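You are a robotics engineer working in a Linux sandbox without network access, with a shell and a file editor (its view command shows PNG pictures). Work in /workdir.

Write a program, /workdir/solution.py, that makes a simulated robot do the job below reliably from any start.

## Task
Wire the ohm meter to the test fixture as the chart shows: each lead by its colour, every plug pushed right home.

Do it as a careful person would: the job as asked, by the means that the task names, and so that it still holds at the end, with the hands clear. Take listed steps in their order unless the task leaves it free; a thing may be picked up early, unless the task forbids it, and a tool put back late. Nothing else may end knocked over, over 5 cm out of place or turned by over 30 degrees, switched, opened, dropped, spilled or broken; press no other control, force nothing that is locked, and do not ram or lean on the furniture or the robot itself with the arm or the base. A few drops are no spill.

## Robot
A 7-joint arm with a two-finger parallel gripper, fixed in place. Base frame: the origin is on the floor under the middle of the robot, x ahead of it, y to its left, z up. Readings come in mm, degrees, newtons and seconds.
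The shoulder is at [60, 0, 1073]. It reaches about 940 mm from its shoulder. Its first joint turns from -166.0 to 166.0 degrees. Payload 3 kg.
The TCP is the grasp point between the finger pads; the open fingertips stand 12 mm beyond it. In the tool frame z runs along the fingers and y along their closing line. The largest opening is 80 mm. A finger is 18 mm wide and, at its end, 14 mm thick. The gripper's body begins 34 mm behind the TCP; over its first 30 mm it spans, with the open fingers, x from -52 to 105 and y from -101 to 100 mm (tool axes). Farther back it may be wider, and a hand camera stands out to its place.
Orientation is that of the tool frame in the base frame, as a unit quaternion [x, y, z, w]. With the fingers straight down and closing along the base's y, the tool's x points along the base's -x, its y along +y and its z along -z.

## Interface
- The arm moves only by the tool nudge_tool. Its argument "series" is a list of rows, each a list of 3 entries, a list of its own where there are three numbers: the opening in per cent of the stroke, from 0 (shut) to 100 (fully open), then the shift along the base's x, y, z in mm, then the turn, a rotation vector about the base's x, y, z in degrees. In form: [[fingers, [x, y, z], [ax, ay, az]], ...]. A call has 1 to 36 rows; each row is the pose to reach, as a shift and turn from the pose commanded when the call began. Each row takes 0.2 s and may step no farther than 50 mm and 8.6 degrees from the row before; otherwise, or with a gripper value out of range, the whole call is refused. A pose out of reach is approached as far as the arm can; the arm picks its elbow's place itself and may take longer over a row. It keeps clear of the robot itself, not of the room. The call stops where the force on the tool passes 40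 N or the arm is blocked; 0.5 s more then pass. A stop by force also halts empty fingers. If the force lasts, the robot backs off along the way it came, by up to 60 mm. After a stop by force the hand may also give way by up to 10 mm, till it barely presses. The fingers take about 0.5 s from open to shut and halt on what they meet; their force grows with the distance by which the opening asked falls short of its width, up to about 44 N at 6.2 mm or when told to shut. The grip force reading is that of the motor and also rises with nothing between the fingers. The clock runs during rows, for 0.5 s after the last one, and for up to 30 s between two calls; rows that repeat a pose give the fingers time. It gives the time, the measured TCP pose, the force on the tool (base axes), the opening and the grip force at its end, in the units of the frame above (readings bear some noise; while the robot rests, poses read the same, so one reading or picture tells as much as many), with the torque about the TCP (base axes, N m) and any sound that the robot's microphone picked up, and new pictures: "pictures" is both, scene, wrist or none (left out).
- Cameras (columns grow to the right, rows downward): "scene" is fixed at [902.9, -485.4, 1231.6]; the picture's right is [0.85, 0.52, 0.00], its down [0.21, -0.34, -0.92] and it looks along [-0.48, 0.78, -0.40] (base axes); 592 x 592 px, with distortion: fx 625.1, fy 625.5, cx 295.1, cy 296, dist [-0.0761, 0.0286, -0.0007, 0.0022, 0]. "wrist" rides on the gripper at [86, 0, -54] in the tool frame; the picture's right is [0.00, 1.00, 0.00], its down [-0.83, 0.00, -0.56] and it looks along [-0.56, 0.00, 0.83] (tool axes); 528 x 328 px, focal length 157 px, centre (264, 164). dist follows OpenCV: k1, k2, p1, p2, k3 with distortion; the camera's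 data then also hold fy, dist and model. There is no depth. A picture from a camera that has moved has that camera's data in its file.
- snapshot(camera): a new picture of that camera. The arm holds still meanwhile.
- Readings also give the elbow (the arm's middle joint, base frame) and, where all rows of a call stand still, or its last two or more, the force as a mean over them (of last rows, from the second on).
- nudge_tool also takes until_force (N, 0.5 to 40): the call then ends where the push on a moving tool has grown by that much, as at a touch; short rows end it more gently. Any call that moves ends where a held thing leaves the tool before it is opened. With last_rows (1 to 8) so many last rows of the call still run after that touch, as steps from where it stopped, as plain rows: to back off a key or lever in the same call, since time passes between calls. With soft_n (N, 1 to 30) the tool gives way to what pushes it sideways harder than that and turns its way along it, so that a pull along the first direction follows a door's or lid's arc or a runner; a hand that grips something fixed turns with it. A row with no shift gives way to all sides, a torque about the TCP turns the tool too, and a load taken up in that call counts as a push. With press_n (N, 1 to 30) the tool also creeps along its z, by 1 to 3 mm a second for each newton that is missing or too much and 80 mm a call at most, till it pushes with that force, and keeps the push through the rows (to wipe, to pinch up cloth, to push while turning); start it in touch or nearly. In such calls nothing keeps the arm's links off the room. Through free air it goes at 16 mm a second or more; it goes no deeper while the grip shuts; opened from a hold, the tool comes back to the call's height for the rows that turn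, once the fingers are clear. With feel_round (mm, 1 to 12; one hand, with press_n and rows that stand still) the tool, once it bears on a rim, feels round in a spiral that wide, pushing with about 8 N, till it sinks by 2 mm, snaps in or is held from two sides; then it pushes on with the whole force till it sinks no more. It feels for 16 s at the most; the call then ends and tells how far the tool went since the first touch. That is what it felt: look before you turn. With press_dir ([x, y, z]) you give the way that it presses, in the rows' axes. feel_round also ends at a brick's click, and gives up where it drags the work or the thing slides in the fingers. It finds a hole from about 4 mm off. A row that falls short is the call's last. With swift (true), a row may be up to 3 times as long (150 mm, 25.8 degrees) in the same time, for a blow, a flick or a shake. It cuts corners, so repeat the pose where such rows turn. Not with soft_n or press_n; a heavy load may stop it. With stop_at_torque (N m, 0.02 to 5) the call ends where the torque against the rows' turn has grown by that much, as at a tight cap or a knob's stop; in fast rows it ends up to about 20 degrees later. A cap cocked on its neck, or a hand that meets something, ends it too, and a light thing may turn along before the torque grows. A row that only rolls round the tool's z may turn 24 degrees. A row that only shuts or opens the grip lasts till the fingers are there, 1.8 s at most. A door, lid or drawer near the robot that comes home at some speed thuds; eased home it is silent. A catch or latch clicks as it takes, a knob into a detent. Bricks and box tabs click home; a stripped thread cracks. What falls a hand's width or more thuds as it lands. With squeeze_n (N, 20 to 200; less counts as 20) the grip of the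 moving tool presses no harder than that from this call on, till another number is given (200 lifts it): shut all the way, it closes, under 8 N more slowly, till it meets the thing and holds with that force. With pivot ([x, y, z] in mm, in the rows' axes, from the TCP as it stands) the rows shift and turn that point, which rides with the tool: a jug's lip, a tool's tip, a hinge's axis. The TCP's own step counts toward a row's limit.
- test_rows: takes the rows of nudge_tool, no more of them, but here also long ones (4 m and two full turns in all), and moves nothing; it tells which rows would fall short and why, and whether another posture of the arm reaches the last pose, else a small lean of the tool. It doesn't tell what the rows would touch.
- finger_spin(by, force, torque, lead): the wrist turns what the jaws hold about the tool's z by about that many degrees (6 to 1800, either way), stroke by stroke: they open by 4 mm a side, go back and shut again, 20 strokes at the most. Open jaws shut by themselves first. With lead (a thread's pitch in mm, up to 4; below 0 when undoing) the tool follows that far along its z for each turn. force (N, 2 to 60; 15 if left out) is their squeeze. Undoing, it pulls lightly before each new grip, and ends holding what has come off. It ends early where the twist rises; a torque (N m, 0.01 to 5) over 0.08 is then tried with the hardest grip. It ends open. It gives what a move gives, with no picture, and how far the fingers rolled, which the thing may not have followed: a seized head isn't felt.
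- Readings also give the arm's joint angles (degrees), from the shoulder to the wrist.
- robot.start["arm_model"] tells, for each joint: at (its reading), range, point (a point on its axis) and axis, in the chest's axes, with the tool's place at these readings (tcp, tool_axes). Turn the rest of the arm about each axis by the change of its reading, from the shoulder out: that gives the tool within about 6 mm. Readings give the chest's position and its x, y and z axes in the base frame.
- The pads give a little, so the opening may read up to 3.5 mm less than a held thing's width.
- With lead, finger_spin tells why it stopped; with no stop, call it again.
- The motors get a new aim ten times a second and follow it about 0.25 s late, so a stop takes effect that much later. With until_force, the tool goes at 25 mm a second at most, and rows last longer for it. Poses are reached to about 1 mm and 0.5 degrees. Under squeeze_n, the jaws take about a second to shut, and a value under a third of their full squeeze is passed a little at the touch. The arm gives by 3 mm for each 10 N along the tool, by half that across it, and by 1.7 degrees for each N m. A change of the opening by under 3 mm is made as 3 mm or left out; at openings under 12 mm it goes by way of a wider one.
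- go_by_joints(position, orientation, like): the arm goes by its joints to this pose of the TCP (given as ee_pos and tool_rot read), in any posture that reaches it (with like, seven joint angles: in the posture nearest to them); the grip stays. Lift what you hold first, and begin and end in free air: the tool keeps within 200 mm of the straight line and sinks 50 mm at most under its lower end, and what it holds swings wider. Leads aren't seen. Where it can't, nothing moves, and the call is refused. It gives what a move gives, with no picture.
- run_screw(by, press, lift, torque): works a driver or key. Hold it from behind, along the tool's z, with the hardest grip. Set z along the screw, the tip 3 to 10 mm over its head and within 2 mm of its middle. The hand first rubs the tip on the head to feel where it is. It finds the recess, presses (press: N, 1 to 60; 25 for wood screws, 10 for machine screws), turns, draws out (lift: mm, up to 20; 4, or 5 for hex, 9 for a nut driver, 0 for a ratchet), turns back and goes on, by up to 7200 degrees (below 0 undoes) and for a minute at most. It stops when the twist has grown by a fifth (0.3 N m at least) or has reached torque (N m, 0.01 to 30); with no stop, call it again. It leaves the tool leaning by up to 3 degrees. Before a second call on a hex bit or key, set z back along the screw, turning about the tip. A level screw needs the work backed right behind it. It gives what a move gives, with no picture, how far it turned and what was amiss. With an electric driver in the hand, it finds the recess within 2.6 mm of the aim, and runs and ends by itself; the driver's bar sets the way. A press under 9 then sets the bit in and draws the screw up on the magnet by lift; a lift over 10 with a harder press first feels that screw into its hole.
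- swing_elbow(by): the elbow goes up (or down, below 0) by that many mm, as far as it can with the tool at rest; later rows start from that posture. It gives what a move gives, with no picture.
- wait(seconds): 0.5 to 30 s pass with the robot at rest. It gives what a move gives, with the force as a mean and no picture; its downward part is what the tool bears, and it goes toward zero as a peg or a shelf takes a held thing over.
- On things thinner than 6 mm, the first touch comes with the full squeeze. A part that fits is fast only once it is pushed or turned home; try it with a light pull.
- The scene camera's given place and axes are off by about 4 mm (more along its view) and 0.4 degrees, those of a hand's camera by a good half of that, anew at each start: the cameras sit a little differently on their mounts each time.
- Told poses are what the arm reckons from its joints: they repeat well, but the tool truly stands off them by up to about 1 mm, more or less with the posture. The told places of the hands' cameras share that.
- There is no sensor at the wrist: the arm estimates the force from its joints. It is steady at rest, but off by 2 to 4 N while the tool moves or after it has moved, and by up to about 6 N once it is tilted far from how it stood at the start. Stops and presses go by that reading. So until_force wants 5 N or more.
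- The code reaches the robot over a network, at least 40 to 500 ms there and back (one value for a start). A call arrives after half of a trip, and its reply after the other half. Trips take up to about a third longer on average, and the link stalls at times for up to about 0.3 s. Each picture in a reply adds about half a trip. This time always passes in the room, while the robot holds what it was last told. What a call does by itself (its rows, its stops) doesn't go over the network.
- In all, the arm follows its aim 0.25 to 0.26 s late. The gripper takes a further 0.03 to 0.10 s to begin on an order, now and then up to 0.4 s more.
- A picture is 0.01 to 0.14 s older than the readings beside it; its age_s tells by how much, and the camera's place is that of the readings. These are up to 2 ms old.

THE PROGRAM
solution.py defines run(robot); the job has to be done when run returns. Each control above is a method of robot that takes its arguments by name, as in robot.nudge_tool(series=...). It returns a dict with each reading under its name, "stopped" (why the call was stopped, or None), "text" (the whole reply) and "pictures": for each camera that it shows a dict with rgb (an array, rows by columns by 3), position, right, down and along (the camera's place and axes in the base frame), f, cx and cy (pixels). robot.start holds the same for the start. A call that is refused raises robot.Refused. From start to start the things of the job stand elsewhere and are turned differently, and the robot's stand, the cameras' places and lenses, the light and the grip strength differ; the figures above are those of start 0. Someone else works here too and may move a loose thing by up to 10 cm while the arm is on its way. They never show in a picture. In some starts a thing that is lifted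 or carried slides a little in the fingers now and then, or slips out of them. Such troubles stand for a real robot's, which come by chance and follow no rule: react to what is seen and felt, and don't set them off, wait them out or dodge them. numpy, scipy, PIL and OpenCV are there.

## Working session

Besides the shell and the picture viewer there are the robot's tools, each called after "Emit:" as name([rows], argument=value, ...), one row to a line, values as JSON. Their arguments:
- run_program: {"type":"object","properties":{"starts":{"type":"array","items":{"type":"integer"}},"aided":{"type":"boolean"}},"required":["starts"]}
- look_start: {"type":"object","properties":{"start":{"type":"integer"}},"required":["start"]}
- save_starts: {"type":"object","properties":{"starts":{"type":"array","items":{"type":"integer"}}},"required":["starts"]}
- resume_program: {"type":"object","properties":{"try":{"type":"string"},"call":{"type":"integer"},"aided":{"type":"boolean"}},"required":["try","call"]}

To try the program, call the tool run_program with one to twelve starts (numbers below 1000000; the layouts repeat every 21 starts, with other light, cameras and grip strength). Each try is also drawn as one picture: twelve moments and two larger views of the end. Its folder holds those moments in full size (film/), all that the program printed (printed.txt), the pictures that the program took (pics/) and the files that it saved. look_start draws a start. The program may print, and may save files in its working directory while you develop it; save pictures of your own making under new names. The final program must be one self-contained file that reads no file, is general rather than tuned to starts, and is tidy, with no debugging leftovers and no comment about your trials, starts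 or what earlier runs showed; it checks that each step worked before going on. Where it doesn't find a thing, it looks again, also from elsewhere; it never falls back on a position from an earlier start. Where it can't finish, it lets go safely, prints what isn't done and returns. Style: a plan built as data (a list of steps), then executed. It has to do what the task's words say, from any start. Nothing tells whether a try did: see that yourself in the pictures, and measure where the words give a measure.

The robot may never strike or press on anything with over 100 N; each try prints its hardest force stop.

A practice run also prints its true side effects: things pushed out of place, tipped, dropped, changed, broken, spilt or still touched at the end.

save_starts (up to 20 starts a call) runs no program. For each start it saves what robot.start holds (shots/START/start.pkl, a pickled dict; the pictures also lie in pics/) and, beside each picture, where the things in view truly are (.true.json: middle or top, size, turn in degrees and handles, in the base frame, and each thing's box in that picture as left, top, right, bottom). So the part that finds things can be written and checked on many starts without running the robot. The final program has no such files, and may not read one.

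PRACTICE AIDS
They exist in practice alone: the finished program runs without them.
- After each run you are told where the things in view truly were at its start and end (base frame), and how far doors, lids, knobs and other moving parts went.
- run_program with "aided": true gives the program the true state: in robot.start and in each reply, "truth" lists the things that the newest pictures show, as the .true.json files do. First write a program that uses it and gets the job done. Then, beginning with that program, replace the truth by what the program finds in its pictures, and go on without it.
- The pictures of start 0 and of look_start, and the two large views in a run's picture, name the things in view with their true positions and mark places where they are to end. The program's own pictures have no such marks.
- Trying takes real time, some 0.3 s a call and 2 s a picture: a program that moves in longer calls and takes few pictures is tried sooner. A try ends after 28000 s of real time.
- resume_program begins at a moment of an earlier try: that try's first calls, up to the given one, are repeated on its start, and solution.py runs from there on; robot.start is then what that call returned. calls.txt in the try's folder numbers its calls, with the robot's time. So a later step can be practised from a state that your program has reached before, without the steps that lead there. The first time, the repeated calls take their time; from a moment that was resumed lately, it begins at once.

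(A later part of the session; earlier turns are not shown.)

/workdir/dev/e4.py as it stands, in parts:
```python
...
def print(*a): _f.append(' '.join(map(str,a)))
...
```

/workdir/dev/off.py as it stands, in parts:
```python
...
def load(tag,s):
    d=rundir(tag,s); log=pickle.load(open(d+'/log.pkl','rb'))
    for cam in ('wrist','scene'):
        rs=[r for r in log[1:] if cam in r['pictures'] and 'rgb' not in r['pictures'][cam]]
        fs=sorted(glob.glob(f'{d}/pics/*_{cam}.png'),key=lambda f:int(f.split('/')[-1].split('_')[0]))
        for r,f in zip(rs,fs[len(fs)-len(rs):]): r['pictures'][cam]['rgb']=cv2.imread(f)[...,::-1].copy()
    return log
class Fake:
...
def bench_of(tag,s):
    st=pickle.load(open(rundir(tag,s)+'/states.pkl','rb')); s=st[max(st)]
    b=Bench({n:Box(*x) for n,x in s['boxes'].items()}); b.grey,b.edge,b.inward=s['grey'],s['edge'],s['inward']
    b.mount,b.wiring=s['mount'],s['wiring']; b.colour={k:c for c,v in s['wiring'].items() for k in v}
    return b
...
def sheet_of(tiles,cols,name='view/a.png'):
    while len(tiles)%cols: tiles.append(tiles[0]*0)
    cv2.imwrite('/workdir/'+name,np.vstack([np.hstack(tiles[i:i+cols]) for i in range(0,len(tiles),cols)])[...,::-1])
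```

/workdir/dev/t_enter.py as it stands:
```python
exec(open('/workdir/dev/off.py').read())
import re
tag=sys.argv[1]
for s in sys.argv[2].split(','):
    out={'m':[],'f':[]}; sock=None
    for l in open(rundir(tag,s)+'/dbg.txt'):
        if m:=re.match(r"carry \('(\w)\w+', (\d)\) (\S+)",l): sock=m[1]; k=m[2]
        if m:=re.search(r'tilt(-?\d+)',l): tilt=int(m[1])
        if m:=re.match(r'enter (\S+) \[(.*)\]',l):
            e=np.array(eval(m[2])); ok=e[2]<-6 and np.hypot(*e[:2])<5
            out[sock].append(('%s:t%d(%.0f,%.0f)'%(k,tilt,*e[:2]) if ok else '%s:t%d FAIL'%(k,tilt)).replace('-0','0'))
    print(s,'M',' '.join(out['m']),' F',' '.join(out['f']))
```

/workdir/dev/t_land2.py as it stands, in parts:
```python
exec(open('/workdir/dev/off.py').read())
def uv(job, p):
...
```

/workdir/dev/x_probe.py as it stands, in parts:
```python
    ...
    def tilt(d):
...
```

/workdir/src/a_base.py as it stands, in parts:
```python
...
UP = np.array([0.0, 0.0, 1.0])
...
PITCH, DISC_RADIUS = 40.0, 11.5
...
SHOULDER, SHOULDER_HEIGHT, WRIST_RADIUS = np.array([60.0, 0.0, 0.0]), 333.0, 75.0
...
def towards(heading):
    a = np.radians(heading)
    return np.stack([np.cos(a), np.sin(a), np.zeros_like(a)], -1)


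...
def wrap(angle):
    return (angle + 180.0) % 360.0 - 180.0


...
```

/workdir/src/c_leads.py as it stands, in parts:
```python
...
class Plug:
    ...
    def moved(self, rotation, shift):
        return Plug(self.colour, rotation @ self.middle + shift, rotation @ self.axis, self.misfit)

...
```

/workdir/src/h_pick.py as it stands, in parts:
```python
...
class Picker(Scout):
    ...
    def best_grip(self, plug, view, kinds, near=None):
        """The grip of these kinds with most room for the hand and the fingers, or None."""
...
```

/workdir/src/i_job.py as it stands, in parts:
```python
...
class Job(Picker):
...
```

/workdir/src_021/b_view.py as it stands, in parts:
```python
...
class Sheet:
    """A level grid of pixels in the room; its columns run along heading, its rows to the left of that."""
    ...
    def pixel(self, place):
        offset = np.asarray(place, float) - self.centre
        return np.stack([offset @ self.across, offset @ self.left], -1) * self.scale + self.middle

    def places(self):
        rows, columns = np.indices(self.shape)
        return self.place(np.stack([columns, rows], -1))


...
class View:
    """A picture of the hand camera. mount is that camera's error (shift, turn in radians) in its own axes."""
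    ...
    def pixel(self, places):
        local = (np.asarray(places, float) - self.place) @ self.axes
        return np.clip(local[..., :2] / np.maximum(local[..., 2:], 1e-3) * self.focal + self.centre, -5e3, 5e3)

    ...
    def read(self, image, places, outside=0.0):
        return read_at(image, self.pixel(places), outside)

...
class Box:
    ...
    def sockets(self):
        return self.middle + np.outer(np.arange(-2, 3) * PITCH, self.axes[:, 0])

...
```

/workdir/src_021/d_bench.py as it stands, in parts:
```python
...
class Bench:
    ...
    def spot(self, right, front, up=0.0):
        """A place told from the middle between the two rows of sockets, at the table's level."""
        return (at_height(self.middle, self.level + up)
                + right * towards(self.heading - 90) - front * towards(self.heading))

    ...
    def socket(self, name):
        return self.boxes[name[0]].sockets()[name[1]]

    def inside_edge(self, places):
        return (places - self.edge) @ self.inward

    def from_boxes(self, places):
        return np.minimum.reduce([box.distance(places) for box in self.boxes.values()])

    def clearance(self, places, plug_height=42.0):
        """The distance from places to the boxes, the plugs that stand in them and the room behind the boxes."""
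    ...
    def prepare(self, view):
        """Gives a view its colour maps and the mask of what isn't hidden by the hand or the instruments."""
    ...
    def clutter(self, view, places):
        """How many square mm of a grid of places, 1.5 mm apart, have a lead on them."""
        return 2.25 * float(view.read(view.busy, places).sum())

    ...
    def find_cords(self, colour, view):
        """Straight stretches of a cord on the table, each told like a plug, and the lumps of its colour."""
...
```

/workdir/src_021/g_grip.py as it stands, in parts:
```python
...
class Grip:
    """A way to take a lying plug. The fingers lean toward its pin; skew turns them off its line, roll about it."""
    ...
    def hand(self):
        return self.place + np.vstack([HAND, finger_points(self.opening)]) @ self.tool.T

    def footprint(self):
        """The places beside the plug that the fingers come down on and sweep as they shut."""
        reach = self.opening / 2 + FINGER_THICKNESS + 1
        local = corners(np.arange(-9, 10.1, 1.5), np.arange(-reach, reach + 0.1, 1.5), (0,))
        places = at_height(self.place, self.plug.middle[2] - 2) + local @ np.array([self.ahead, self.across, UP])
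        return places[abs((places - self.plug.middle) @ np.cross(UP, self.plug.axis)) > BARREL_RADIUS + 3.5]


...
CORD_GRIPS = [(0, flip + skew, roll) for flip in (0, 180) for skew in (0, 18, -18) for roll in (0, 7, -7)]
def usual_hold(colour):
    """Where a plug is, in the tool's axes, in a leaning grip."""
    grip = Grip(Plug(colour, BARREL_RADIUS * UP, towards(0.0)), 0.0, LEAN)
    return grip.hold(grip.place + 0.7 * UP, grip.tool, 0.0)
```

```bash
cd /workdir && cat src/b_view.py | sed -n 1,240p
```

```text
# ---------------------------------------------------------------- pictures

class Sheet:
    """A level grid of pixels in the room; its columns run along heading, its rows to the left of that."""

    def __init__(self, centre, heading, half_length, half_width, scale=1.0):
        self.centre, self.heading, self.scale = np.array(centre, float), heading, scale
        self.across, self.left = towards(heading), towards(heading + 90)
        self.middle = np.array([round(half_length * scale), round(half_width * scale)])
        self.shape = (2 * self.middle[1] + 1, 2 * self.middle[0] + 1)

    def place(self, pixel):
        offset = (np.asarray(pixel, float) - self.middle) / self.scale
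        return self.centre + offset[..., :1] * self.across + offset[..., 1:] * self.left

    def pixel(self, place):
        offset = np.asarray(place, float) - self.centre
        return np.stack([offset @ self.across, offset @ self.left], -1) * self.scale + self.middle

    def places(self):
        rows, columns = np.indices(self.shape)
        return self.place(np.stack([columns, rows], -1))


def read_at(image, pixels, outside=0.0):
    """The image's values at any array of (column, row) positions."""
    pixels = np.asarray(pixels, np.float32)
    grid = pixels if pixels.ndim == 3 else pixels.reshape(-1, 1, 2)
    parts = [cv2.remap(image, grid[i:i + 30000], None, cv2.INTER_LINEAR,
                       borderMode=cv2.BORDER_CONSTANT, borderValue=(outside,) * 4)
             for i in range(0, len(grid), 30000)]
    return np.concatenate(parts).reshape(pixels.shape[:-1] + image.shape[2:])


class View:
    """A picture of the hand camera. mount is that camera's error (shift, turn in radians) in its own axes."""

    def __init__(self, reply, mount):
        picture = reply["pictures"]["wrist"]
        self.rgb = np.asarray(picture["rgb"], np.float32) / 255
        self.focal, self.centre = picture["f"], np.array([picture["cx"], picture["cy"]]) - 0.5
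        self.told_place = np.array(picture["position"], float)
        told = np.column_stack([picture["right"], picture["down"], picture["along"]])
        self.told_axes = Rotation.from_matrix(told).as_matrix()
        self.tcp, self.tool = np.array(reply["ee_pos"], float), Rotation.from_quat(reply["tool_rot"]).as_matrix()
        self.remount(mount)
        self.open = self.past_the_hand(reply["width"])

    def remount(self, mount):
        self.place = self.told_place + self.told_axes @ mount[:3]
        self.axes = self.told_axes @ Rotation.from_rotvec(mount[3:]).as_matrix()

    def pixel(self, places):
        local = (np.asarray(places, float) - self.place) @ self.axes
        return np.clip(local[..., :2] / np.maximum(local[..., 2:], 1e-3) * self.focal + self.centre, -5e3, 5e3)

    def ray(self, pixels):
        flat = (np.asarray(pixels, float) - self.centre) / self.focal
        return np.concatenate([flat, np.ones_like(flat[..., :1])], -1) @ self.axes.T

    def on_level(self, pixels, z):
        ray = self.ray(pixels)
        return self.place + ray * (z - self.place[2]) / np.minimum(ray[..., 2:], -1e-3)

    def hull(self, places, grow=0):
        """The mask of the convex outline of some places."""
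        mask = np.zeros(self.rgb.shape[:2], np.uint8)
        cv2.fillConvexPoly(mask, cv2.convexHull(np.round(self.pixel(places)).astype(np.int32)), 1)
        return cv2.dilate(mask, np.ones((2 * grow + 1,) * 2, np.uint8)) > 0

    def past_the_hand(self, width):
        """1 where the picture shows the room, 0 where it shows the hand."""
        hidden = self.hull(self.tcp + corners((-20, 20), (-101, 101), (-34, -45)) @ self.tool.T, 5)
        for side in (-1, 1):
            tip = corners((-9, 9), side * (width / 2 + np.array([0, FINGER_THICKNESS])), (-7, FINGER_END))
            root = corners((-10, 10), side * (width / 2 + np.array([6, 27])), (-24, -40))
            hidden |= self.hull(self.tcp + np.vstack([tip, root]) @ self.tool.T, 3)
        return (~hidden).astype(np.float32)

    def read(self, image, places, outside=0.0):
        return read_at(image, self.pixel(places), outside)

    def shows(self, places):
        return self.read(self.open, places) > 0.99


def fingers_middle(views):
    """How far along the tool's y the fingers' line of symmetry seems to lie, in views with the same opening."""
    view, ys, shifts = views[0], np.arange(-22, 22.1, 0.25), np.arange(-6, 6.01, 0.1)
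    slope = cv2.Sobel(np.mean([np.log(v.rgb.mean(-1) + 0.1) for v in views], 0), cv2.CV_32F, 1, 0)

    def likeness(shift):
        places = view.tcp + corners((FINGER_HALF_WIDTH,), ys + shift, np.arange(-4, 11)) @ view.tool.T
        edges = view.read(slope, places).reshape(len(ys), -1)
        return -(edges * edges[::-1]).sum() / (edges * edges).sum()

    return max(shifts, key=likeness)


def where_the_colours_are(picture, level):
    """The rough middle of the coloured things that the scene camera sees within reach, or None."""
    hsv = cv2.cvtColor(np.ascontiguousarray(picture["rgb"]), cv2.COLOR_RGB2HSV)
    rows, columns = np.nonzero((hsv[..., 1] > 110) & (hsv[..., 2] > 50))
    rays = (np.array(picture["along"]) + np.outer((columns - picture["cx"]) / picture["f"], picture["right"])
            + np.outer((rows - picture["cy"]) / picture["f"], picture["down"]))
    rays = rays[rays[:, 2] < -0.05]
    places = np.array(picture["position"]) + rays * (level - picture["position"][2]) / rays[:, 2:]
    places = places[np.linalg.norm((places - SHOULDER)[:, :2], axis=1) < 900]
    return np.percentile(places, [3, 97], axis=0).mean(0) if len(places) > 100 else None


# ---------------------------------------------------------------- the instruments

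class Box:
    """An instrument, placed by its middle socket; the sockets count from the left as seen from its front."""

    def __init__(self, middle, heading):
        self.middle, self.heading = np.array(middle, float), heading

    @property
    def axes(self):
        """Rightward along the row, backward, upward."""
        return np.column_stack([towards(self.heading), towards(self.heading + 90), UP])

    def sockets(self):
        return self.middle + np.outer(np.arange(-2, 3) * PITCH, self.axes[:, 0])

    def corners(self, grow=0.0):
        local = corners((-BOX_HALF_LENGTH - grow, BOX_HALF_LENGTH + grow), (-BOX_FRONT - grow, BOX_BACK + grow),
                        (-BOX_HEIGHT, grow))
        return self.middle + local @ self.axes.T

    def distance(self, places):
        """How far places are from the case; below 0 inside it."""
        local = (places - self.middle) @ self.axes
        over = np.stack([abs(local[..., 0]) - BOX_HALF_LENGTH,
                         np.maximum(-BOX_FRONT - local[..., 1], local[..., 1] - BOX_BACK), local[..., 2]], -1)
        return np.linalg.norm(np.maximum(over, 0), axis=-1) + np.minimum(over.max(-1), 0)


def find_rows(view, level):
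    """Rows of five evenly spaced discs: the meter's are darker than its top, the fixture's lighter."""
    sheet = Sheet(at_height(view.place + 150 * unit(at_height(view.place - SHOULDER, 0)), level), 0, 480, 480, 0.7)
    places = sheet.places()
    image = cv2.GaussianBlur(np.log(view.read(view.rgb, places) + 0.06), (0, 0), 0.8)
    grid = sheet.pixel(places)
    ring = towards(np.arange(0, 360, 30.0))[:, :2] * sheet.scale
    steps = np.array([read_at(image, grid + 6.5 * d) - read_at(image, grid + 15.5 * d) for d in ring])
    mean = steps.mean(0)
    contrast = np.einsum("kijc,ijc->kij", steps, mean / (np.linalg.norm(mean, axis=-1, keepdims=True) + 1e-6))
    score = np.sort(contrast, 0)[1:5].mean(0) * view.shows(places)
    rows, columns = np.nonzero((score == ndimage.maximum_filter(score, 9)) & (score > 0.25))
    spots, strength, lighter = places[rows, columns], score[rows, columns], mean[rows, columns].min(-1) > 0
    found = {}
    for name, kind in (("meter", ~lighter), ("fixture", lighter)):
        points, best = spots[kind], 0.0
        for a, b in itertools.combinations(points, 2):
            span = np.linalg.norm(b - a) / (4 * PITCH)
            if not 0.8 < span < 1.25:
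                continue
            gaps = np.linalg.norm(np.linspace(a, b, 5)[:, None] - points, axis=-1)
            total = strength[kind][gaps.argmin(1)].sum()
            askew = wrap(heading_of(b - a) + 90 - heading_of(a + b - 2 * SHOULDER))
            if gaps.min(1).max() < 4.5 and total > best and abs(abs(askew) - 90) > 35:
                middle = view.place + (points[gaps.argmin(1)].mean(0) - view.place) / span
                found[name], best = Box(middle, heading_of(b - a if abs(askew) < 90 else a - b)), total
    return found


def centre_of_disc(view, guess):
    """The pixel of the middle of a socket's disc, from its outline, or None where too little of that shows."""
    spokes, radii = towards(np.arange(0, 360, 7.5)), np.arange(6.5, 17.0, 0.25)
    image, centre = np.log(view.rgb + 0.1), np.array(guess, float)
    for slack in (4.5, 2.5, 1.5):
        places = centre + spokes[:, None] * radii[:, None]
        profile = view.read(image, places)
        step = np.median(profile[:, :6].mean(1) - profile[:, -16:-8].mean(1), 0)
        if np.linalg.norm(step) < 0.15:
            return None
        slope = -ndimage.gaussian_filter1d(profile @ step / (step @ step), 2.5, axis=1, order=1)
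        weight = np.clip(slope * (abs(radii - DISC_RADIUS) < slack + 1), 0, None)
        weight = np.clip(weight - 0.5 * weight.max(1, keepdims=True), 0, None)
        radius = weight @ radii / (weight.sum(1) + 1e-9)
        use = view.shows(places).all(1) & (slope.max(1) > 0.02)
        model = np.column_stack([spokes[:, :2], np.ones(len(spokes))])
        for limit in (2.5, 1.2, 0.8):
            if use.sum() < 0.6 * len(spokes):
                return None
            fit = np.linalg.lstsq(model[use], radius[use], rcond=None)[0]
            use &= abs(model @ fit - radius) < limit
        centre[:2] += fit[:2]
    return view.pixel(centre) if abs(fit[2] - DISC_RADIUS) < 1.5 and np.hypot(*fit[:2]) < 0.6 else None


def find_again(view, box, lighter):
    """The box near where it was, by its row of discs, in which plugs may stand. None where no row shows."""
    sheet = Sheet(box.middle, box.heading, 220, 160, 1.5)
    image = cv2.GaussianBlur(np.log(view.read(view.rgb.min(-1), sheet.places()) + 0.06), (0, 0), 1) * (1 if lighter else -1)
    grid, ring = sheet.pixel(sheet.places()), towards(np.arange(0, 360, 22.5))[:, :2] * sheet.scale
    steps = np.sort([read_at(image, grid + 9.5 * d) - read_at(image, grid + 13.5 * d) for d in ring], 0)
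    discs = cv2.GaussianBlur(np.clip(steps[5:11].mean(0), 0, 0.6), (0, 0), 1.5)
    middles, found = grid[70:-70, 160:-160], []
    for swing in np.arange(-35, 35.1, 0.5):
        row = np.array([read_at(discs, middles + i * PITCH * sheet.scale * towards(swing)[:2]) for i in range(-2, 3)])
        score = np.sqrt(row).mean(0) ** 2
        found.append((score.max(), tuple(middles.reshape(-1, 2)[score.argmax()]), swing))
    score, pixel, swing = max(found)
    return Box(sheet.place(pixel), box.heading + swing) if score > 0.2 else None


def adjust(boxes, sightings, sideways=0.0):
    """Fits the boxes' places and the camera's mount to all sightings (view, box name, socket, pixel).

    These don't tell how far the camera sits off to the side; that is given as sideways.
    """
    names, views = list(boxes), list({id(s[0]): s[0] for s in sightings}.values())
    which = np.array([views.index(s[0]) for s in sightings])
    box_of, number = np.array([names.index(s[1]) for s in sightings]), np.array([s[2] - 2 for s in sightings])
    flat = np.array([(s[3] - s[0].centre) / s[0].focal for s in sightings])
    told_place = np.array([s[0].told_place for s in sightings])
    told_axes = np.array([s[0].told_axes for s in sightings])
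    first = np.concatenate([np.zeros(6)] + [[*boxes[n].middle, boxes[n].heading] for n in names]
                           + [np.zeros(3 * len(views))])
    split = 6 + 4 * len(names)

    def misses(x):
        poses, wobble = x[6:split].reshape(-1, 4)[box_of], x[split:].reshape(-1, 3)
        places = poses[:, :3] + towards(poses[:, 3]) * (PITCH * number)[:, None]
        local = np.einsum("ni,nij->nj", places - told_place - wobble[which], told_axes) - x[:3]
        local = local @ Rotation.from_rotvec(x[3:6]).as_matrix()
        return np.concatenate([(local[:, :2] / local[:, 2:] - flat).ravel() / 0.0012,
                               (x[:3] - [sideways, 0, 0]) / [0.2, 4, 4], x[3:6] / 0.008,
                               wobble.ravel() / 0.5, (x[6:split] - first[6:split]) / 50])

    x = optimize.least_squares(misses, first, loss="soft_l1", f_scale=2.0, x_scale="jac", max_nfev=30).x
    for name, pose in zip(names, x[6:split].reshape(-1, 4)):
        boxes[name].middle, boxes[name].heading = pose[:3], pose[3]
    return x[:6]
```

```bash
cd /workdir && cat > dev/t_look.py <<'EOF'
exec(open('/workdir/dev/off.py').read())
import re
tiles=[]
for a in sys.argv[1:]:
    tag,s,ns=a.split(':'); log=load(tag,s); b=bench_of(tag,s)
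    for n in map(int,ns.split(',')):
        v=View(log[n],b.mount); tip=usual_hold('red').moved(v.tool,v.tcp).tip
        S=min((p for bx in b.boxes.values() for p in bx.sockets()),key=lambda p:np.linalg.norm(p-tip))
        c=v.pixel((tip+S)/2+10*UP).round().astype(int); K=5; x0,y0=c[0]-40,c[1]-62
        im=cv2.resize((v.rgb[y0:y0+120,x0:x0+80]*255).astype(np.uint8),None,fx=K,fy=K,interpolation=cv2.INTER_CUBIC)
        for p in list(S+DISC_RADIUS*towards(np.arange(0,360,30.)))+[S,tip]:
            q=(v.pixel(p)-[x0,y0]+0.5)*K; cv2.circle(im,tuple(q.round().astype(int)),1,(255,0,255),-1)
        cv2.putText(im,f'{s}:{n}',(4,16),0,0.5,(255,0,255)); tiles.append(im)
sheet_of(tiles,min(4,len(tiles)))
EOF
python3 dev/t_look.py 025:30:50,58,66 025:29:22,27,32 025:32:56 025:40:29
```

```text
(no output)
```

View /workdir/view/a.png

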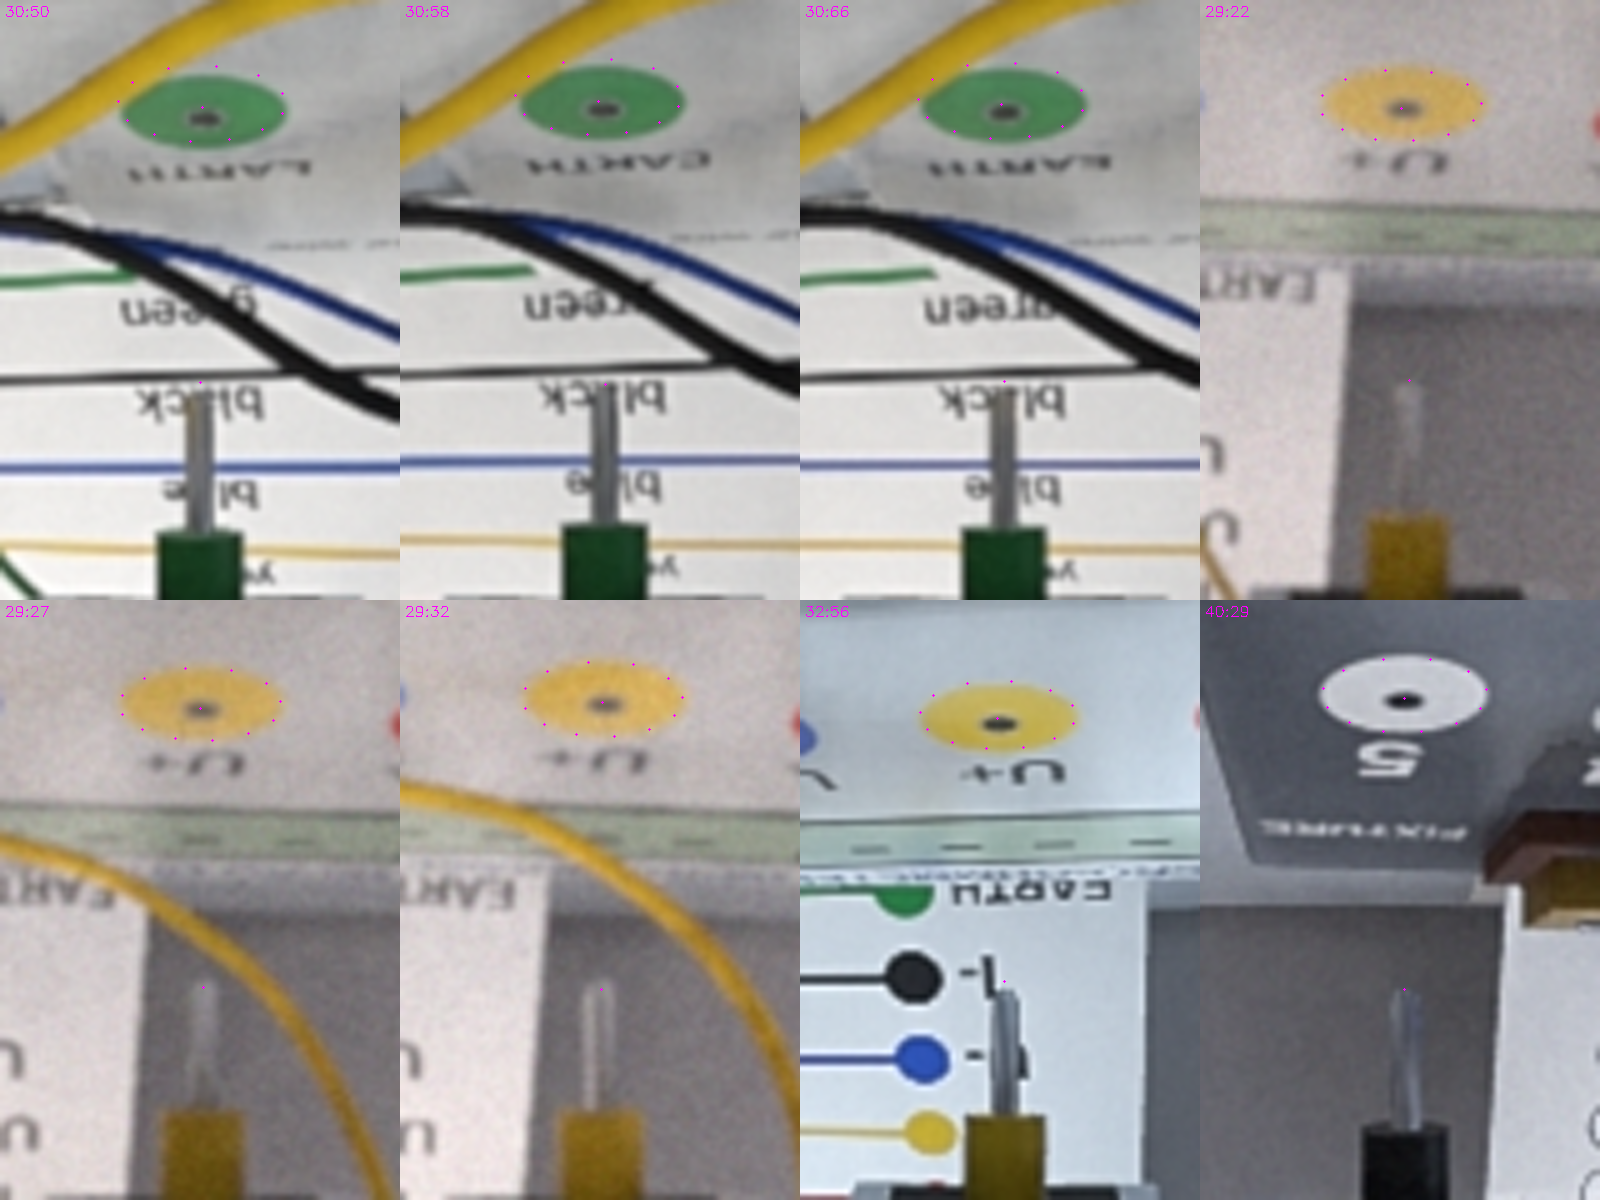

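```bash
cd /workdir && python3 - <<'EOF'
import glob,re,collections,numpy as np
H=collections.defaultdict(list)
for d in sorted(glob.glob('runs/021_start*')+glob.glob('runs/025_start*')):
    for b in open(d+'/dbg.txt').read().split('\n== ')[1:]:
        P=re.split(r'\nslide ',b)[1:]
        for part in P:
            E=re.findall(r'\nenter (-?\d+) (\S+) (\S+) \[(.*?)\]',part); t=re.match(r'\S+ T\(ax(\S+) tilt(\S+)\)',part)
            if E and t and 'sweep' not in part: H[(d[5:8],'1st' if 'landing' in b else '2nd'),min(abs(int(t[2])),7)].append(-float(E[0][3].split(',')[2])>5.7)
for k in sorted({k[0] for k in H}): print(k,' '.join('t%d:%d/%d'%(t,sum(H[k,t]),len(H[k,t])) for t in range(8)))
EOF
python3 dev/t_enter.py 014 $(ls -d runs/014_start* | sed 's/.*start//' | tr '\n' ',' | sed 's/,$//') | cut -c1-260
```

```text
('021', '1st') t0:12/12 t1:24/26 t2:2/6 t3:3/7 t4:1/3 t5:0/0 t6:0/3 t7:0/3
('021', '2nd') t0:19/19 t1:18/19 t2:2/3 t3:3/4 t4:1/5 t5:1/3 t6:0/0 t7:0/2
('025', '1st') t0:7/7 t1:18/22 t2:4/8 t3:5/11 t4:0/3 t5:0/3 t6:0/1 t7:0/3
('025', '2nd') t0:19/22 t1:25/28 t2:2/3 t3:0/1 t4:1/4 t5:1/3 t6:0/0 t7:0/3
1 M 4:t1(0,0) 1:t1(-1,0) 3:t0(-1,1) 2:t1(0,0) 2:t5(-1,0)  F 2:t5(0,0) 0:t4(0,-1) 4:t1(0,0) 3:t1(-1,1) 1:t2(-1,0)
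12 M 4:t2(0,0) 1:t2(0,0) 3:t1(0,0) 2:t1(0,0) 0:t0(0,0)  F 2:t1(0,0) 0:t0(0,0) 4:t1(0,0) 3:t1(0,0) 1:t1(0,0)
13 M 4:t4(0,0) 0:t0(0,0) 3:t1(0,0) 1:t0(0,0) 2:t1(0,0)  F 2:t0(0,0) 2:t0(0,1) 2:t0(0,0) 2:t17 FAIL 2:t17 FAIL 2:t0(0,1) 1:t7(0,2) 1:t-1(0,3) 1:t-1 FAIL 1:t-1(-4,2) 1:t-1 FAIL 1:t0(0,0) 4:t0(0,-1) 0:t-1(0,0)
14 M 4:t4(0,0) 0:t9(0,3) 0:t-1(0,4) 0:t-2 FAIL 0:t-2 FAIL 0:t1(0,0) 3:t1(0,0) 1:t1(0,0) 2:t0(0,0)  F 2:t1(0,0) 2:t0(0,0) 1:t0(0,0) 1:t0(0,0) 4:t1(0,0) 0:t1(0,0) 3:t0(0,0)
15 M 4:t1(0,0) 3:t4(1,0) 2:t0(1,0) 1:t2(0,1)  F 2:t1(0,0) 4:t2(1,0) 3:t1(1,0) 1:t1(0,1)
16 M 0:t0(0,-1) 3:t1(0,0) 2:t0(0,0) 4:t1(0,0) 1:t1(0,1)  F 1:t5(0,-1) 4:t0(0,0) 3:t0(0,0) 3:t1(0,0) 2:t1(0,0) 0:t1(0,-1)
17 M 4:t2(0,0) 0:t1(0,0) 3:t0(0,0) 2:t8 FAIL 2:t8 FAIL 2:t8 FAIL 2:t4(1,-1) 2:t11 FAIL 2:t11 FAIL 2:t11 FAIL 2:t54(0,0) 1:t0(0,0)  F 2:t3 FAIL 2:t3 FAIL 2:t1(0,0) 1:t1(0,0) 4:t3(0,0) 3:t4(0,1) 0:t1(0,0)
18 M 0:t3(0,0) 3:t5(0,0) 1:t1(0,0) 2:t1(0,0) 4:t3(0,0)  F 1:t1(0,0) 4:t1(0,1) 0:t2(-1,1) 3:t3(0,0) 2:t4 FAIL 2:t4 FAIL 2:t50(0,0) 2:t5 FAIL 2:t5 FAIL 2:t58(0,0) 2:t87(0,0) 2:t3(0,1)
19 M 0:t2(-1,1) 4:t1(0,1) 1:t1(0,0) 3:t1(0,0) 2:t2(1,0)  F 1:t1(0,0) 2:t1(0,0) 0:t1(0,0) 4:t1(0,1) 3:t0(0,0)
2 M 4:t8(0,3) 4:t0 FAIL 4:t0 FAIL 4:t62(0,0) 0:t1(0,0) 2:t1(0,0) 4:t1(0,0) 3:t1(0,0) 1:t2(0,0)  F 1:t5(-1,3) 1:t-2(0,4) 1:t-2(0,3) 1:t2(0,0) 4:t1(0,0) 3:t1(0,1) 2:t8(-1,3) 2:t1(0,5) 2:t-5 FAIL 2:t-5 FAIL 2:t-5 FAIL 2:t11(2,0) 0:t1(0,1)
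20 M 0:t1(0,1) 4:t1(0,0) 3:t1(0,1) 1:t1(0,0) 2:t1(0,0)  F 1:t3(0,0) 2:t0(0,0) 4:t5(0,-1) 4:t2(0,1) 0:t1(0,1) 3:t1(-1,0)
7 M 4:t2(0,-1) 3:t6 FAIL 3:t6 FAIL 3:t1(0,0) 1:t1(-1,0) 2:t1(-1,0) 0:t2(0,0)  F 2:t2(0,0) 4:t1(0,0) 3:t3(0,0) 3:t0(0,0) 1:t0(0,0)
```

```bash
cd /workdir && python3 - <<'EOF'
exec(open('/workdir/dev/off.py').read())
log=load('025',23)
last=None
for n,r in enumerate(log):
    T=[(t['centre'],t['tilt']) for t in r.get('truth',[]) if t['name']=='black plug' and np.linalg.norm(np.array(t['centre'][:2])-[369,631])<8]
    if T and T!=last: print(n,r.get('call'),T); last=T
EOF
grep -n "^H" runs/025_start23/dbg.txt | head -3; grep -n "#6[5-9]" runs/025_start23/dbg.txt | cut -c1-100; cat dev/pics.py
```

```text
35 228 [([370.0, 630.0, 865.0], 3)]
36 244 [([370.0, 631.0, 809.0], 1)]
39 264 [([369.0, 631.0, 809.0], 0)]
127:H m0 0.00 T-0
128:H m1 0.00 T-0
129:H m2 -0.20 T-0
120:width 10.80 #65
122:carry ('meter', 4) 0 wound 0.00 #66
126:== check meter #67
132:== check fixture #68
137:H f2 1.00 T-0 #69
"""pics.py run:start:n,n[:w|s|z] ... -> view/a.png"""
exec(open('/workdir/dev/off.py').read())
tiles=[]
for a in sys.argv[1:]:
    p=a.split(':'); log=load(p[0],p[1])
    for c in p[2].split(','):
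        for k in (p[3] if len(p)>3 else 'w'):
            r=log[int(c)]; j=r['pictures']['scene' if k=='s' else 'wrist']; im=j['rgb']
            if k=='s':
                P=np.array([470,450,800])-j['position']; z=P@j['along']
                x,y=j['cx']+j['f']*(P@j['right'])/z,j['cy']+j['f']*(P@j['down'])/z
                im=cv2.warpAffine(im,np.array([[1.6,0,264-1.6*x],[0,1.6,164-1.6*y]]),(528,328),flags=cv2.INTER_CUBIC)
            if k=='z': im=cv2.resize(im[100:224,164:364],(528,328),interpolation=cv2.INTER_CUBIC)
            im=np.ascontiguousarray(im); cv2.putText(im,f"{p[1]}:{c}",(4,14),0,0.5,(255,0,255)); tiles.append(im)
cols=min(3,len(tiles)) if len(tiles)!=4 else 2
while len(tiles)%cols: tiles.append(tiles[0]*0)
cv2.imwrite('/workdir/view/a.png',np.vstack([np.hstack(tiles[i:i+cols]) for i in range(0,len(tiles),cols)])[...,::-1])
```

```bash
cd /workdir && python3 - <<'EOF'
exec(open('/workdir/dev/off.py').read())
log=load('025',23); b=bench_of('025',23); T=[]
for n in (35,67):
    v=View(log[n],b.mount); c=v.pixel(b.socket(('meter',3))+15*UP).round().astype(int)
    T.append(cv2.resize((v.rgb[max(0,c[1]-60):max(0,c[1]-60)+120,c[0]-70:c[0]+70]*255).astype(np.uint8),None,fx=5,fy=5,interpolation=cv2.INTER_CUBIC)[::-1,::-1].copy())
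sheet_of(T,2)
EOF
```

```text
(no output)
```

View /workdir/view/a.png

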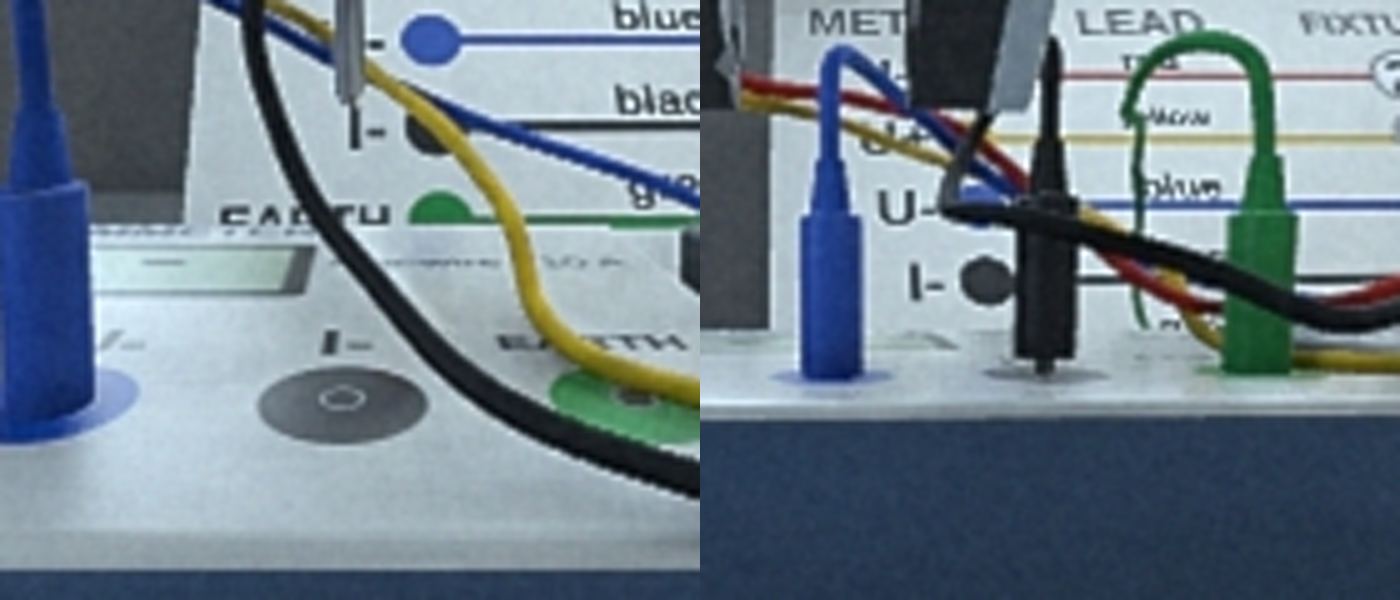

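```bash
cd /workdir && sed -n 105,145p src/c_leads.py; cat dev/t_stand3.py | head -30; python3 - <<'EOF'
import glob,re
for d in sorted(glob.glob('runs/021_start*')+glob.glob('runs/025_start*')):
    out=[]; n=0
    for l in open(d+'/dbg.txt'):
        m=re.match(r'H (\w+) (\S+) T(\S+)',l)
        if m and m[3]!='?' and (m[2]=='None' or abs(float(m[2])-float(m[3]))>1.5 or float(m[3])>0): out.append('%d:%s %s/%s'%(n,m[1],m[2],m[3]))
        p=re.findall(r'#(\d+)',l)
        if p: n=int(p[-1])
    if out: print(d[5:],'; '.join(out))
EOF
```

```text
def standing_height(view, socket, colour):
    """How far a plug stands over its socket, seen from the side. None where no such plug shows.

    The barrel's foot tells unless a cord lies there, else its shoulder; with both hidden the answer is 0.
    """
    side, levels, own = unit(np.cross(socket - view.place, UP)), np.arange(-6, 53, 0.2), view.tints[colour]
    middle = (levels > 8) & (levels < 27)

    def face(*across):
        bulge = np.sqrt(np.clip(BARREL_RADIUS ** 2 - np.square(across), 0, None))
        return socket + levels[:, None, None] * UP + np.outer(across, side) + np.outer(bulge, np.cross(side, UP))

    shift = max(np.outer(np.arange(-3, 3.1, 0.25), side),
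                key=lambda s: view.read(own, face(-4.8, 4.8, -7.2, 7.2)[middle] + s).mean(0) @ [1, 1, -1, -1])
    places = face(-4.8, 4.8, 0, -3, 3) + shift
    painted = view.read(own, places[middle]).mean(1) > 0.4
    if painted.mean() < 0.3:
        return None
    image = view.read(np.log(view.rgb + 0.1), places)
    unlike = np.linalg.norm(image - np.median(image[middle][painted], 0), axis=-1)
    slope = ndimage.gaussian_filter1d(unlike, 4, axis=0, order=1) / 0.2
    foot = levels[np.argmin(slope[:, 2:].mean(1) * (levels < 19))]
    others = np.maximum.reduce([view.tints[c] for c in COLOURS if c != colour])
    in_front = view.read(others, places[(levels > foot - 3) & (levels < foot)]).mean()
    beside = view.read(own, face(-9, 9)[(levels > foot + 1) & (levels < foot + 3.5)] + shift).mean(0).max()
    if max(in_front, beside) < 0.2:
        return float(foot)
    below, above = (np.roll(ndimage.uniform_filter1d(unlike, 10, axis=0), step, 0) for step in (13, -13))
    notched = np.clip(1.3 - np.maximum(below, above[:, 2:3]) / (0.35 * above + 0.15), 0, 1)
    shoulder = np.sqrt(np.maximum(slope, 0) * notched)[:, :2].mean(1) * (levels > 27)
    return float(levels[shoulder.argmax()] - 2 * BARREL_HALF + 0.5) if shoulder.max() > 0.47 else 0.0


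def barrel_shapes(colour, cover, sheet):
    """Guesses at plugs in a level map of a colour: thick stretches with a cord at one end only, the best first."""
    def patch(along, across):
        return corners(along, across, (0,))

    parts = [(patch((-10, -5, 0, 5, 10), (-3.5,)), 1), (patch((-10, -5, 0, 5, 10), (3.5,)), 1),
             (patch((-9, 0, 9), (-11, 11)), -0.5), (patch((22, 26, 30), (-4, 4)), -0.6),
             (patch((-21, -25, -30), (0,)), 0.3), (patch((-27, -31), (-7, 7)), -0.2)]
exec(open('/workdir/dev/off.py').read())
data=pickle.load(open('dev/stand.pkl','rb')); V=pickle.load(open('dev/stand_views.pkl','rb'))
R=[]
for s,n,sock,c,h,T in data:
    v=View.__new__(View); v.__dict__=dict(V[s,n]); v.rgb=v.rgb.astype(np.float32); v.tints={k:t.astype(np.float32) for k,t in v.tints.items()}
    e=standing_height(v,V[s][sock],c)
    if e is None:
        if T is not None: print('none',s,n,sock)
        continue
    if T is None: print('ghost',s,n,sock); continue
    R.append((s,n,T,e,sock[1]+5*(sock[0]=='fixture')))
R=np.array(R); z=R[R[:,2]<2]
print(np.percentile(z[:,3],[2,16,50,84,98]),(z[:,3]==0).mean())
print(' | '.join('%d:%d T%d %.1f s%d'%tuple(r) for r in R if r[2]>2 or r[3]>1.0 or r[3]<-2.2))
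021_start18 74:m1 0.00/1
025_start23 67:m3 4.00/3
025_start30 54:f0 6.50/-0; 54:f3 1.60/-0; 54:f4 1.60/-0; 60:m3 -2.20/-0; 62:f0 6.30/-0; 88:m3 -2.60/-0; 89:f0 6.10/-0; 100:f0 6.70/-0; 100:f3 1.80/-0; 100:f2 1.60/-0; 108:f0 6.10/-0; 108:f3 1.60/-0; 108:f2 1.60/-0
025_start31 68:m3 -1.60/-0; 69:f3 1.60/-0; 69:f4 1.60/-0; 69:f2 1.60/-0
025_start32 85:f0 1.20/1; 93:f0 1.20/1
025_start40 78:m2 -1.80/-0; 78:m3 -1.60/-0; 78:m4 -2.20/-0
```

```bash
cd /workdir && python3 - <<'EOF'
exec(open('/workdir/dev/off.py').read())
T=[]
for s,n,k in ((30,54,('fixture',0)),(32,85,('fixture',0))):
    log=load('025',s); b=bench_of('025',s)
    v=View(log[n],b.mount); c=v.pixel(b.socket(k)+15*UP).round().astype(int)
    T.append(cv2.resize((v.rgb[max(0,c[1]-40):max(0,c[1]-40)+80,c[0]-60:c[0]+60]*255).astype(np.uint8),None,fx=5,fy=5,interpolation=cv2.INTER_CUBIC)[::-1,::-1].copy())
sheet_of(T,2)
EOF
```

```text
(no output)
```

View /workdir/view/a.png

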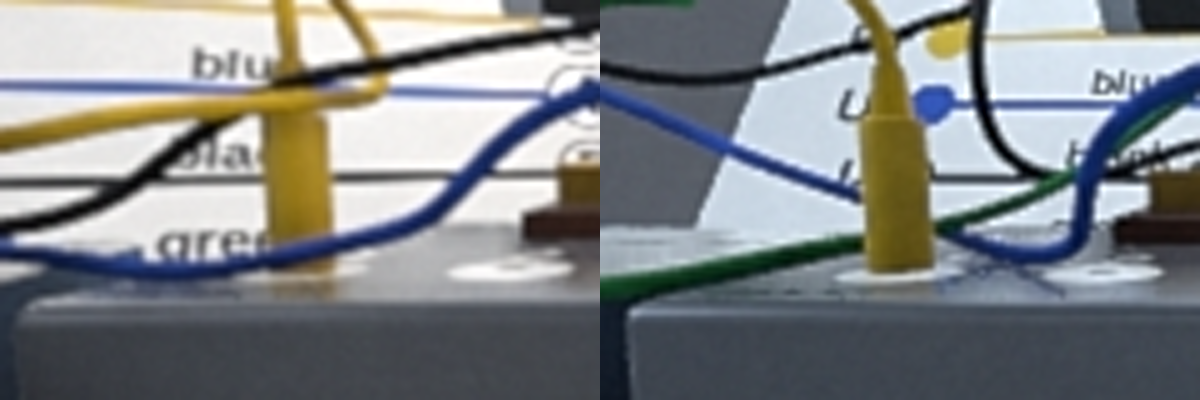

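```bash
cd /workdir && python3 - <<'EOF'
exec(open('/workdir/dev/off.py').read())
T=[]
for s,ns in ((30,(6,7,8)),(30,(67,68,69)),(32,(62,63,64)),(32,(66,67,68))):
    log=load('025',s); b=bench_of('025',s)
    views=[View(log[n],b.mount) for n in ns]
    sheet=Sheet(b.spot(-120,130,3),b.heading-90,330,200,1.15); P=sheet.places()
    d=np.array([np.linalg.norm(P-v.place,axis=-1)+1e4*(v.read(v.open.astype(np.float32),P)<0.99) for v in views]); im=np.array([v.read(v.rgb,P) for v in views])
    im=np.take_along_axis(im,d.argmin(0)[None,...,None],0)[0]
    im=np.ascontiguousarray((np.clip(im,0,1)*255).astype(np.uint8))[::-1].copy(); cv2.putText(im,f'{s}:{ns[0]}',(4,20),0,0.6,(255,0,255)); T.append(im)
sheet_of(T,2)
EOF
```

```text
(no output)
```

View /workdir/view/a.png

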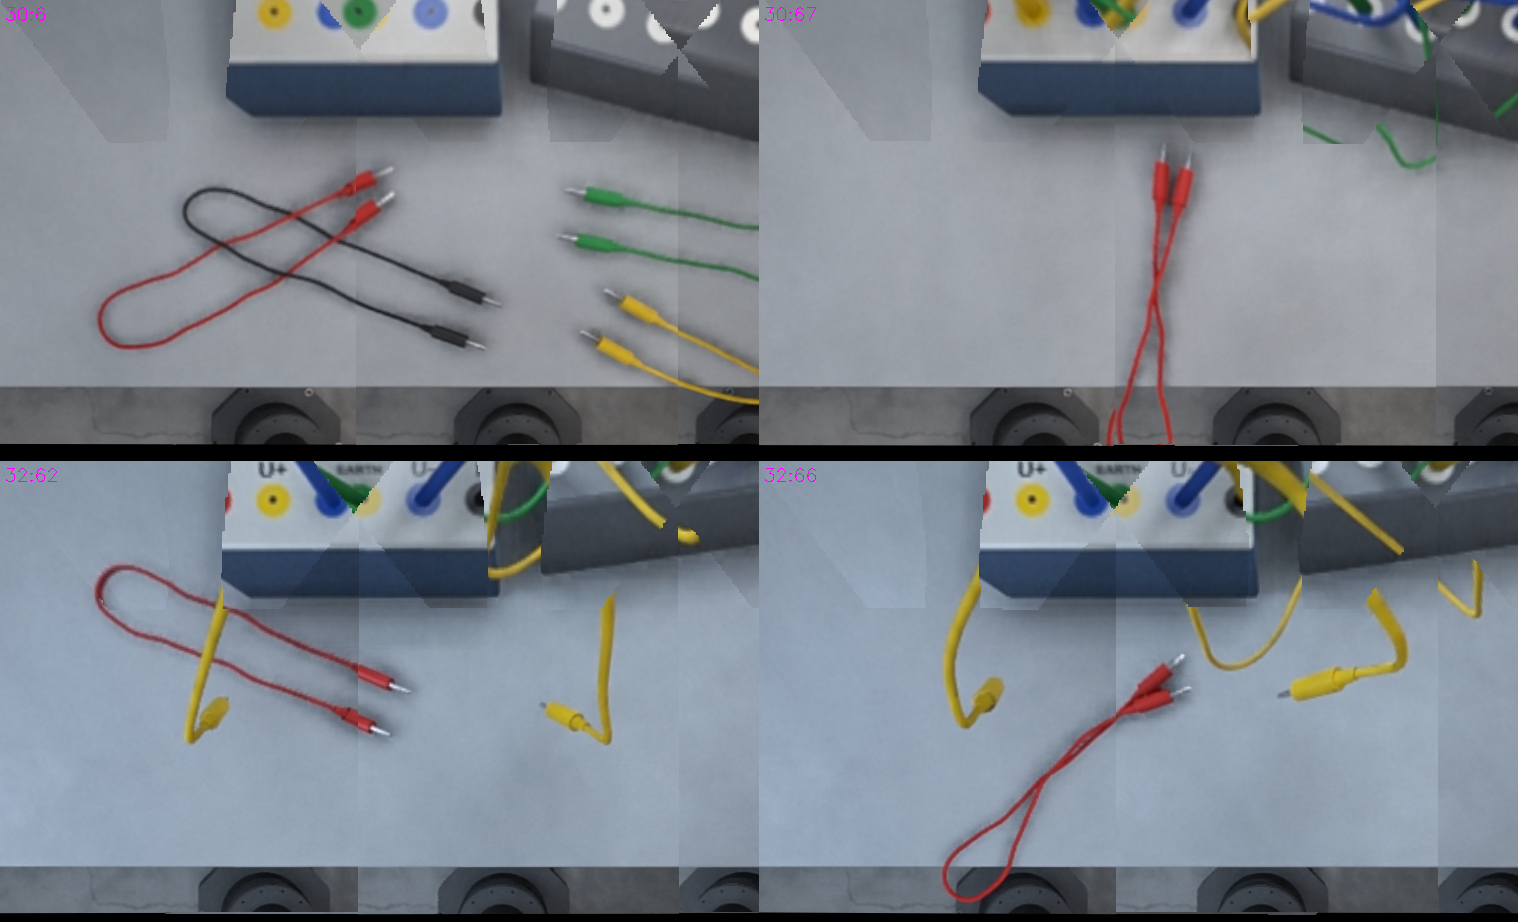

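```bash
cd /workdir && cat > dev/t_cord.py <<'EOF'
exec(open('/workdir/dev/off.py').read())
def uv(job, p):
    b = job.bench
    return 'u%.0f d%.0f e%.0f h%.0f' % ((p.middle - b.middle) @ towards(b.heading - 90), b.from_boxes(p.middle), b.inside_edge(p.middle), wrap(p.heading - b.heading))
for s,ns in ((30,(70,71,72)),(32,(66,67,68))):
    log=load('025',s); b=bench_of('025',s); b.seated={k:c for c,v in b.wiring.items() for k in v if c!='red'}
    views=[b.prepare(View(log[n],b.mount)) for n in ns]
    job=Job(Fake(log[0])); job.bench=b; job.views=views; job.wiring=b.wiring; job.arm.reply=log[ns[-1]]; job.arm.opening=24
    for v in views:
        S,L=b.find_cords('red',v); print(s,len(S),len(L))
        for st in S[::3]:
            g=job.best_grip(st,v,CORD_GRIPS); g0=Grip(st,b.level,0)
            print('   ',uv(job,st),'r%.0f'%np.linalg.norm((st.middle-SHOULDER)[:2]),'cl%.0f'%b.clutter(v,g0.footprint()),'room%.0f'%b.clearance(g0.hand()).min(),g and (g.kind,round(g.cost)))
EOF
python3 dev/t_cord.py
```

```text
30 0 0
30 0 4
30 0 3
32 4 3
    u-239 d193 e41 h127 r453 cl67 room109 ((0, 0, 7), 30)
    u-269 d216 e22 h127 r452 cl27 room140 ((0, 0, 7), 14)
32 5 5
    u-239 d193 e42 h127 r453 cl122 room108 ((0, 0, 7), 53)
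    u-267 d214 e23 h127 r453 cl3 room138 ((0, 180, 0), 5)
32 0 0
```

```bash
cd /workdir && sed -n 1,19p src/c_leads.py; python3 - <<'EOF'
exec(open('/workdir/dev/off.py').read())
T=[]
for s,n in ((30,71),(30,72),(32,67)):
    log=load('025',s); b=bench_of('025',s); view=b.prepare(View(log[n],b.mount))
    sheet = Sheet(b.spot(-130,170,2), b.heading-90, 110, 130,2); places=sheet.places()
    cover=(b.cover(view,'red',places)).astype(np.float32)
    thin=cv2.GaussianBlur(cover,(0,0),3); thick=cv2.GaussianBlur(cover,(0,0),8)
    print(s,n,[round(float(thin[r].max()),2) for r in range(60,400,40)],[round(float(thick[r].max()),2) for r in range(60,400,40)])
    T.append(np.hstack([(view.read(view.rgb,places)*255).astype(np.uint8),np.repeat((np.clip(cover,0,1)*255).astype(np.uint8)[...,None],3,2)])[::-1])
sheet_of(T[:2],2)
EOF
```

```text
# ---------------------------------------------------------------- leads in pictures

HUES = {"red": (1.0, 0.68), "yellow": (46.0, 0.74), "green": (133.0, 0.55), "blue": (223.0, 0.61)}
MISFITS = {"black": 0.16}


def tints_of(view, grey):
    """For each lead's colour, how much of each pixel it covers. grey is the table's colour in this picture."""
    image = view.rgb / np.asarray(grey, np.float32)
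    hue, bright = cv2.cvtColor(image, cv2.COLOR_RGB2HSV)[..., 0], image.max(-1)
    saturation = (bright - image.min(-1)) / np.maximum(bright, 0.3)
    tints = {colour: np.clip((saturation / full - 0.15) / 0.7, 0, 1) * np.clip((26 - abs(wrap(hue - own))) / 8, 0, 1)
             for colour, (own, full) in HUES.items()}
    around = np.minimum(cv2.morphologyEx(cv2.GaussianBlur(bright, (0, 0), 1), cv2.MORPH_CLOSE, np.ones((29, 29))), 1.2)
    dark = np.clip((0.82 - bright / np.maximum(around, 0.55)) / 0.36, 0, 1)
    tints["black"] = dark * np.clip((0.3 - saturation) / 0.12, 0, 1)
    return {colour: tint.astype(np.float32) for colour, tint in tints.items()}


30 71 [0.9, 0.87, 0.86, 0.87, 0.99, 0.98, 0.85, 0.85, 1.0] [0.52, 0.47, 0.48, 0.56, 0.71, 0.7, 0.6, 0.5, 0.83]
30 72 [0.94, 0.87, 0.87, 0.99, 0.95, 0.96, 0.89, 0.87, 1.0] [0.57, 0.49, 0.49, 0.75, 0.62, 0.8, 0.53, 0.51, 0.84]
32 67 [0.87, 0.86, 0.93, 0.88, 0.85, 0.84, 0.88, 1.0, 0.97] [0.48, 0.48, 0.7, 0.54, 0.67, 0.63, 0.57, 1.0, 0.69]
```

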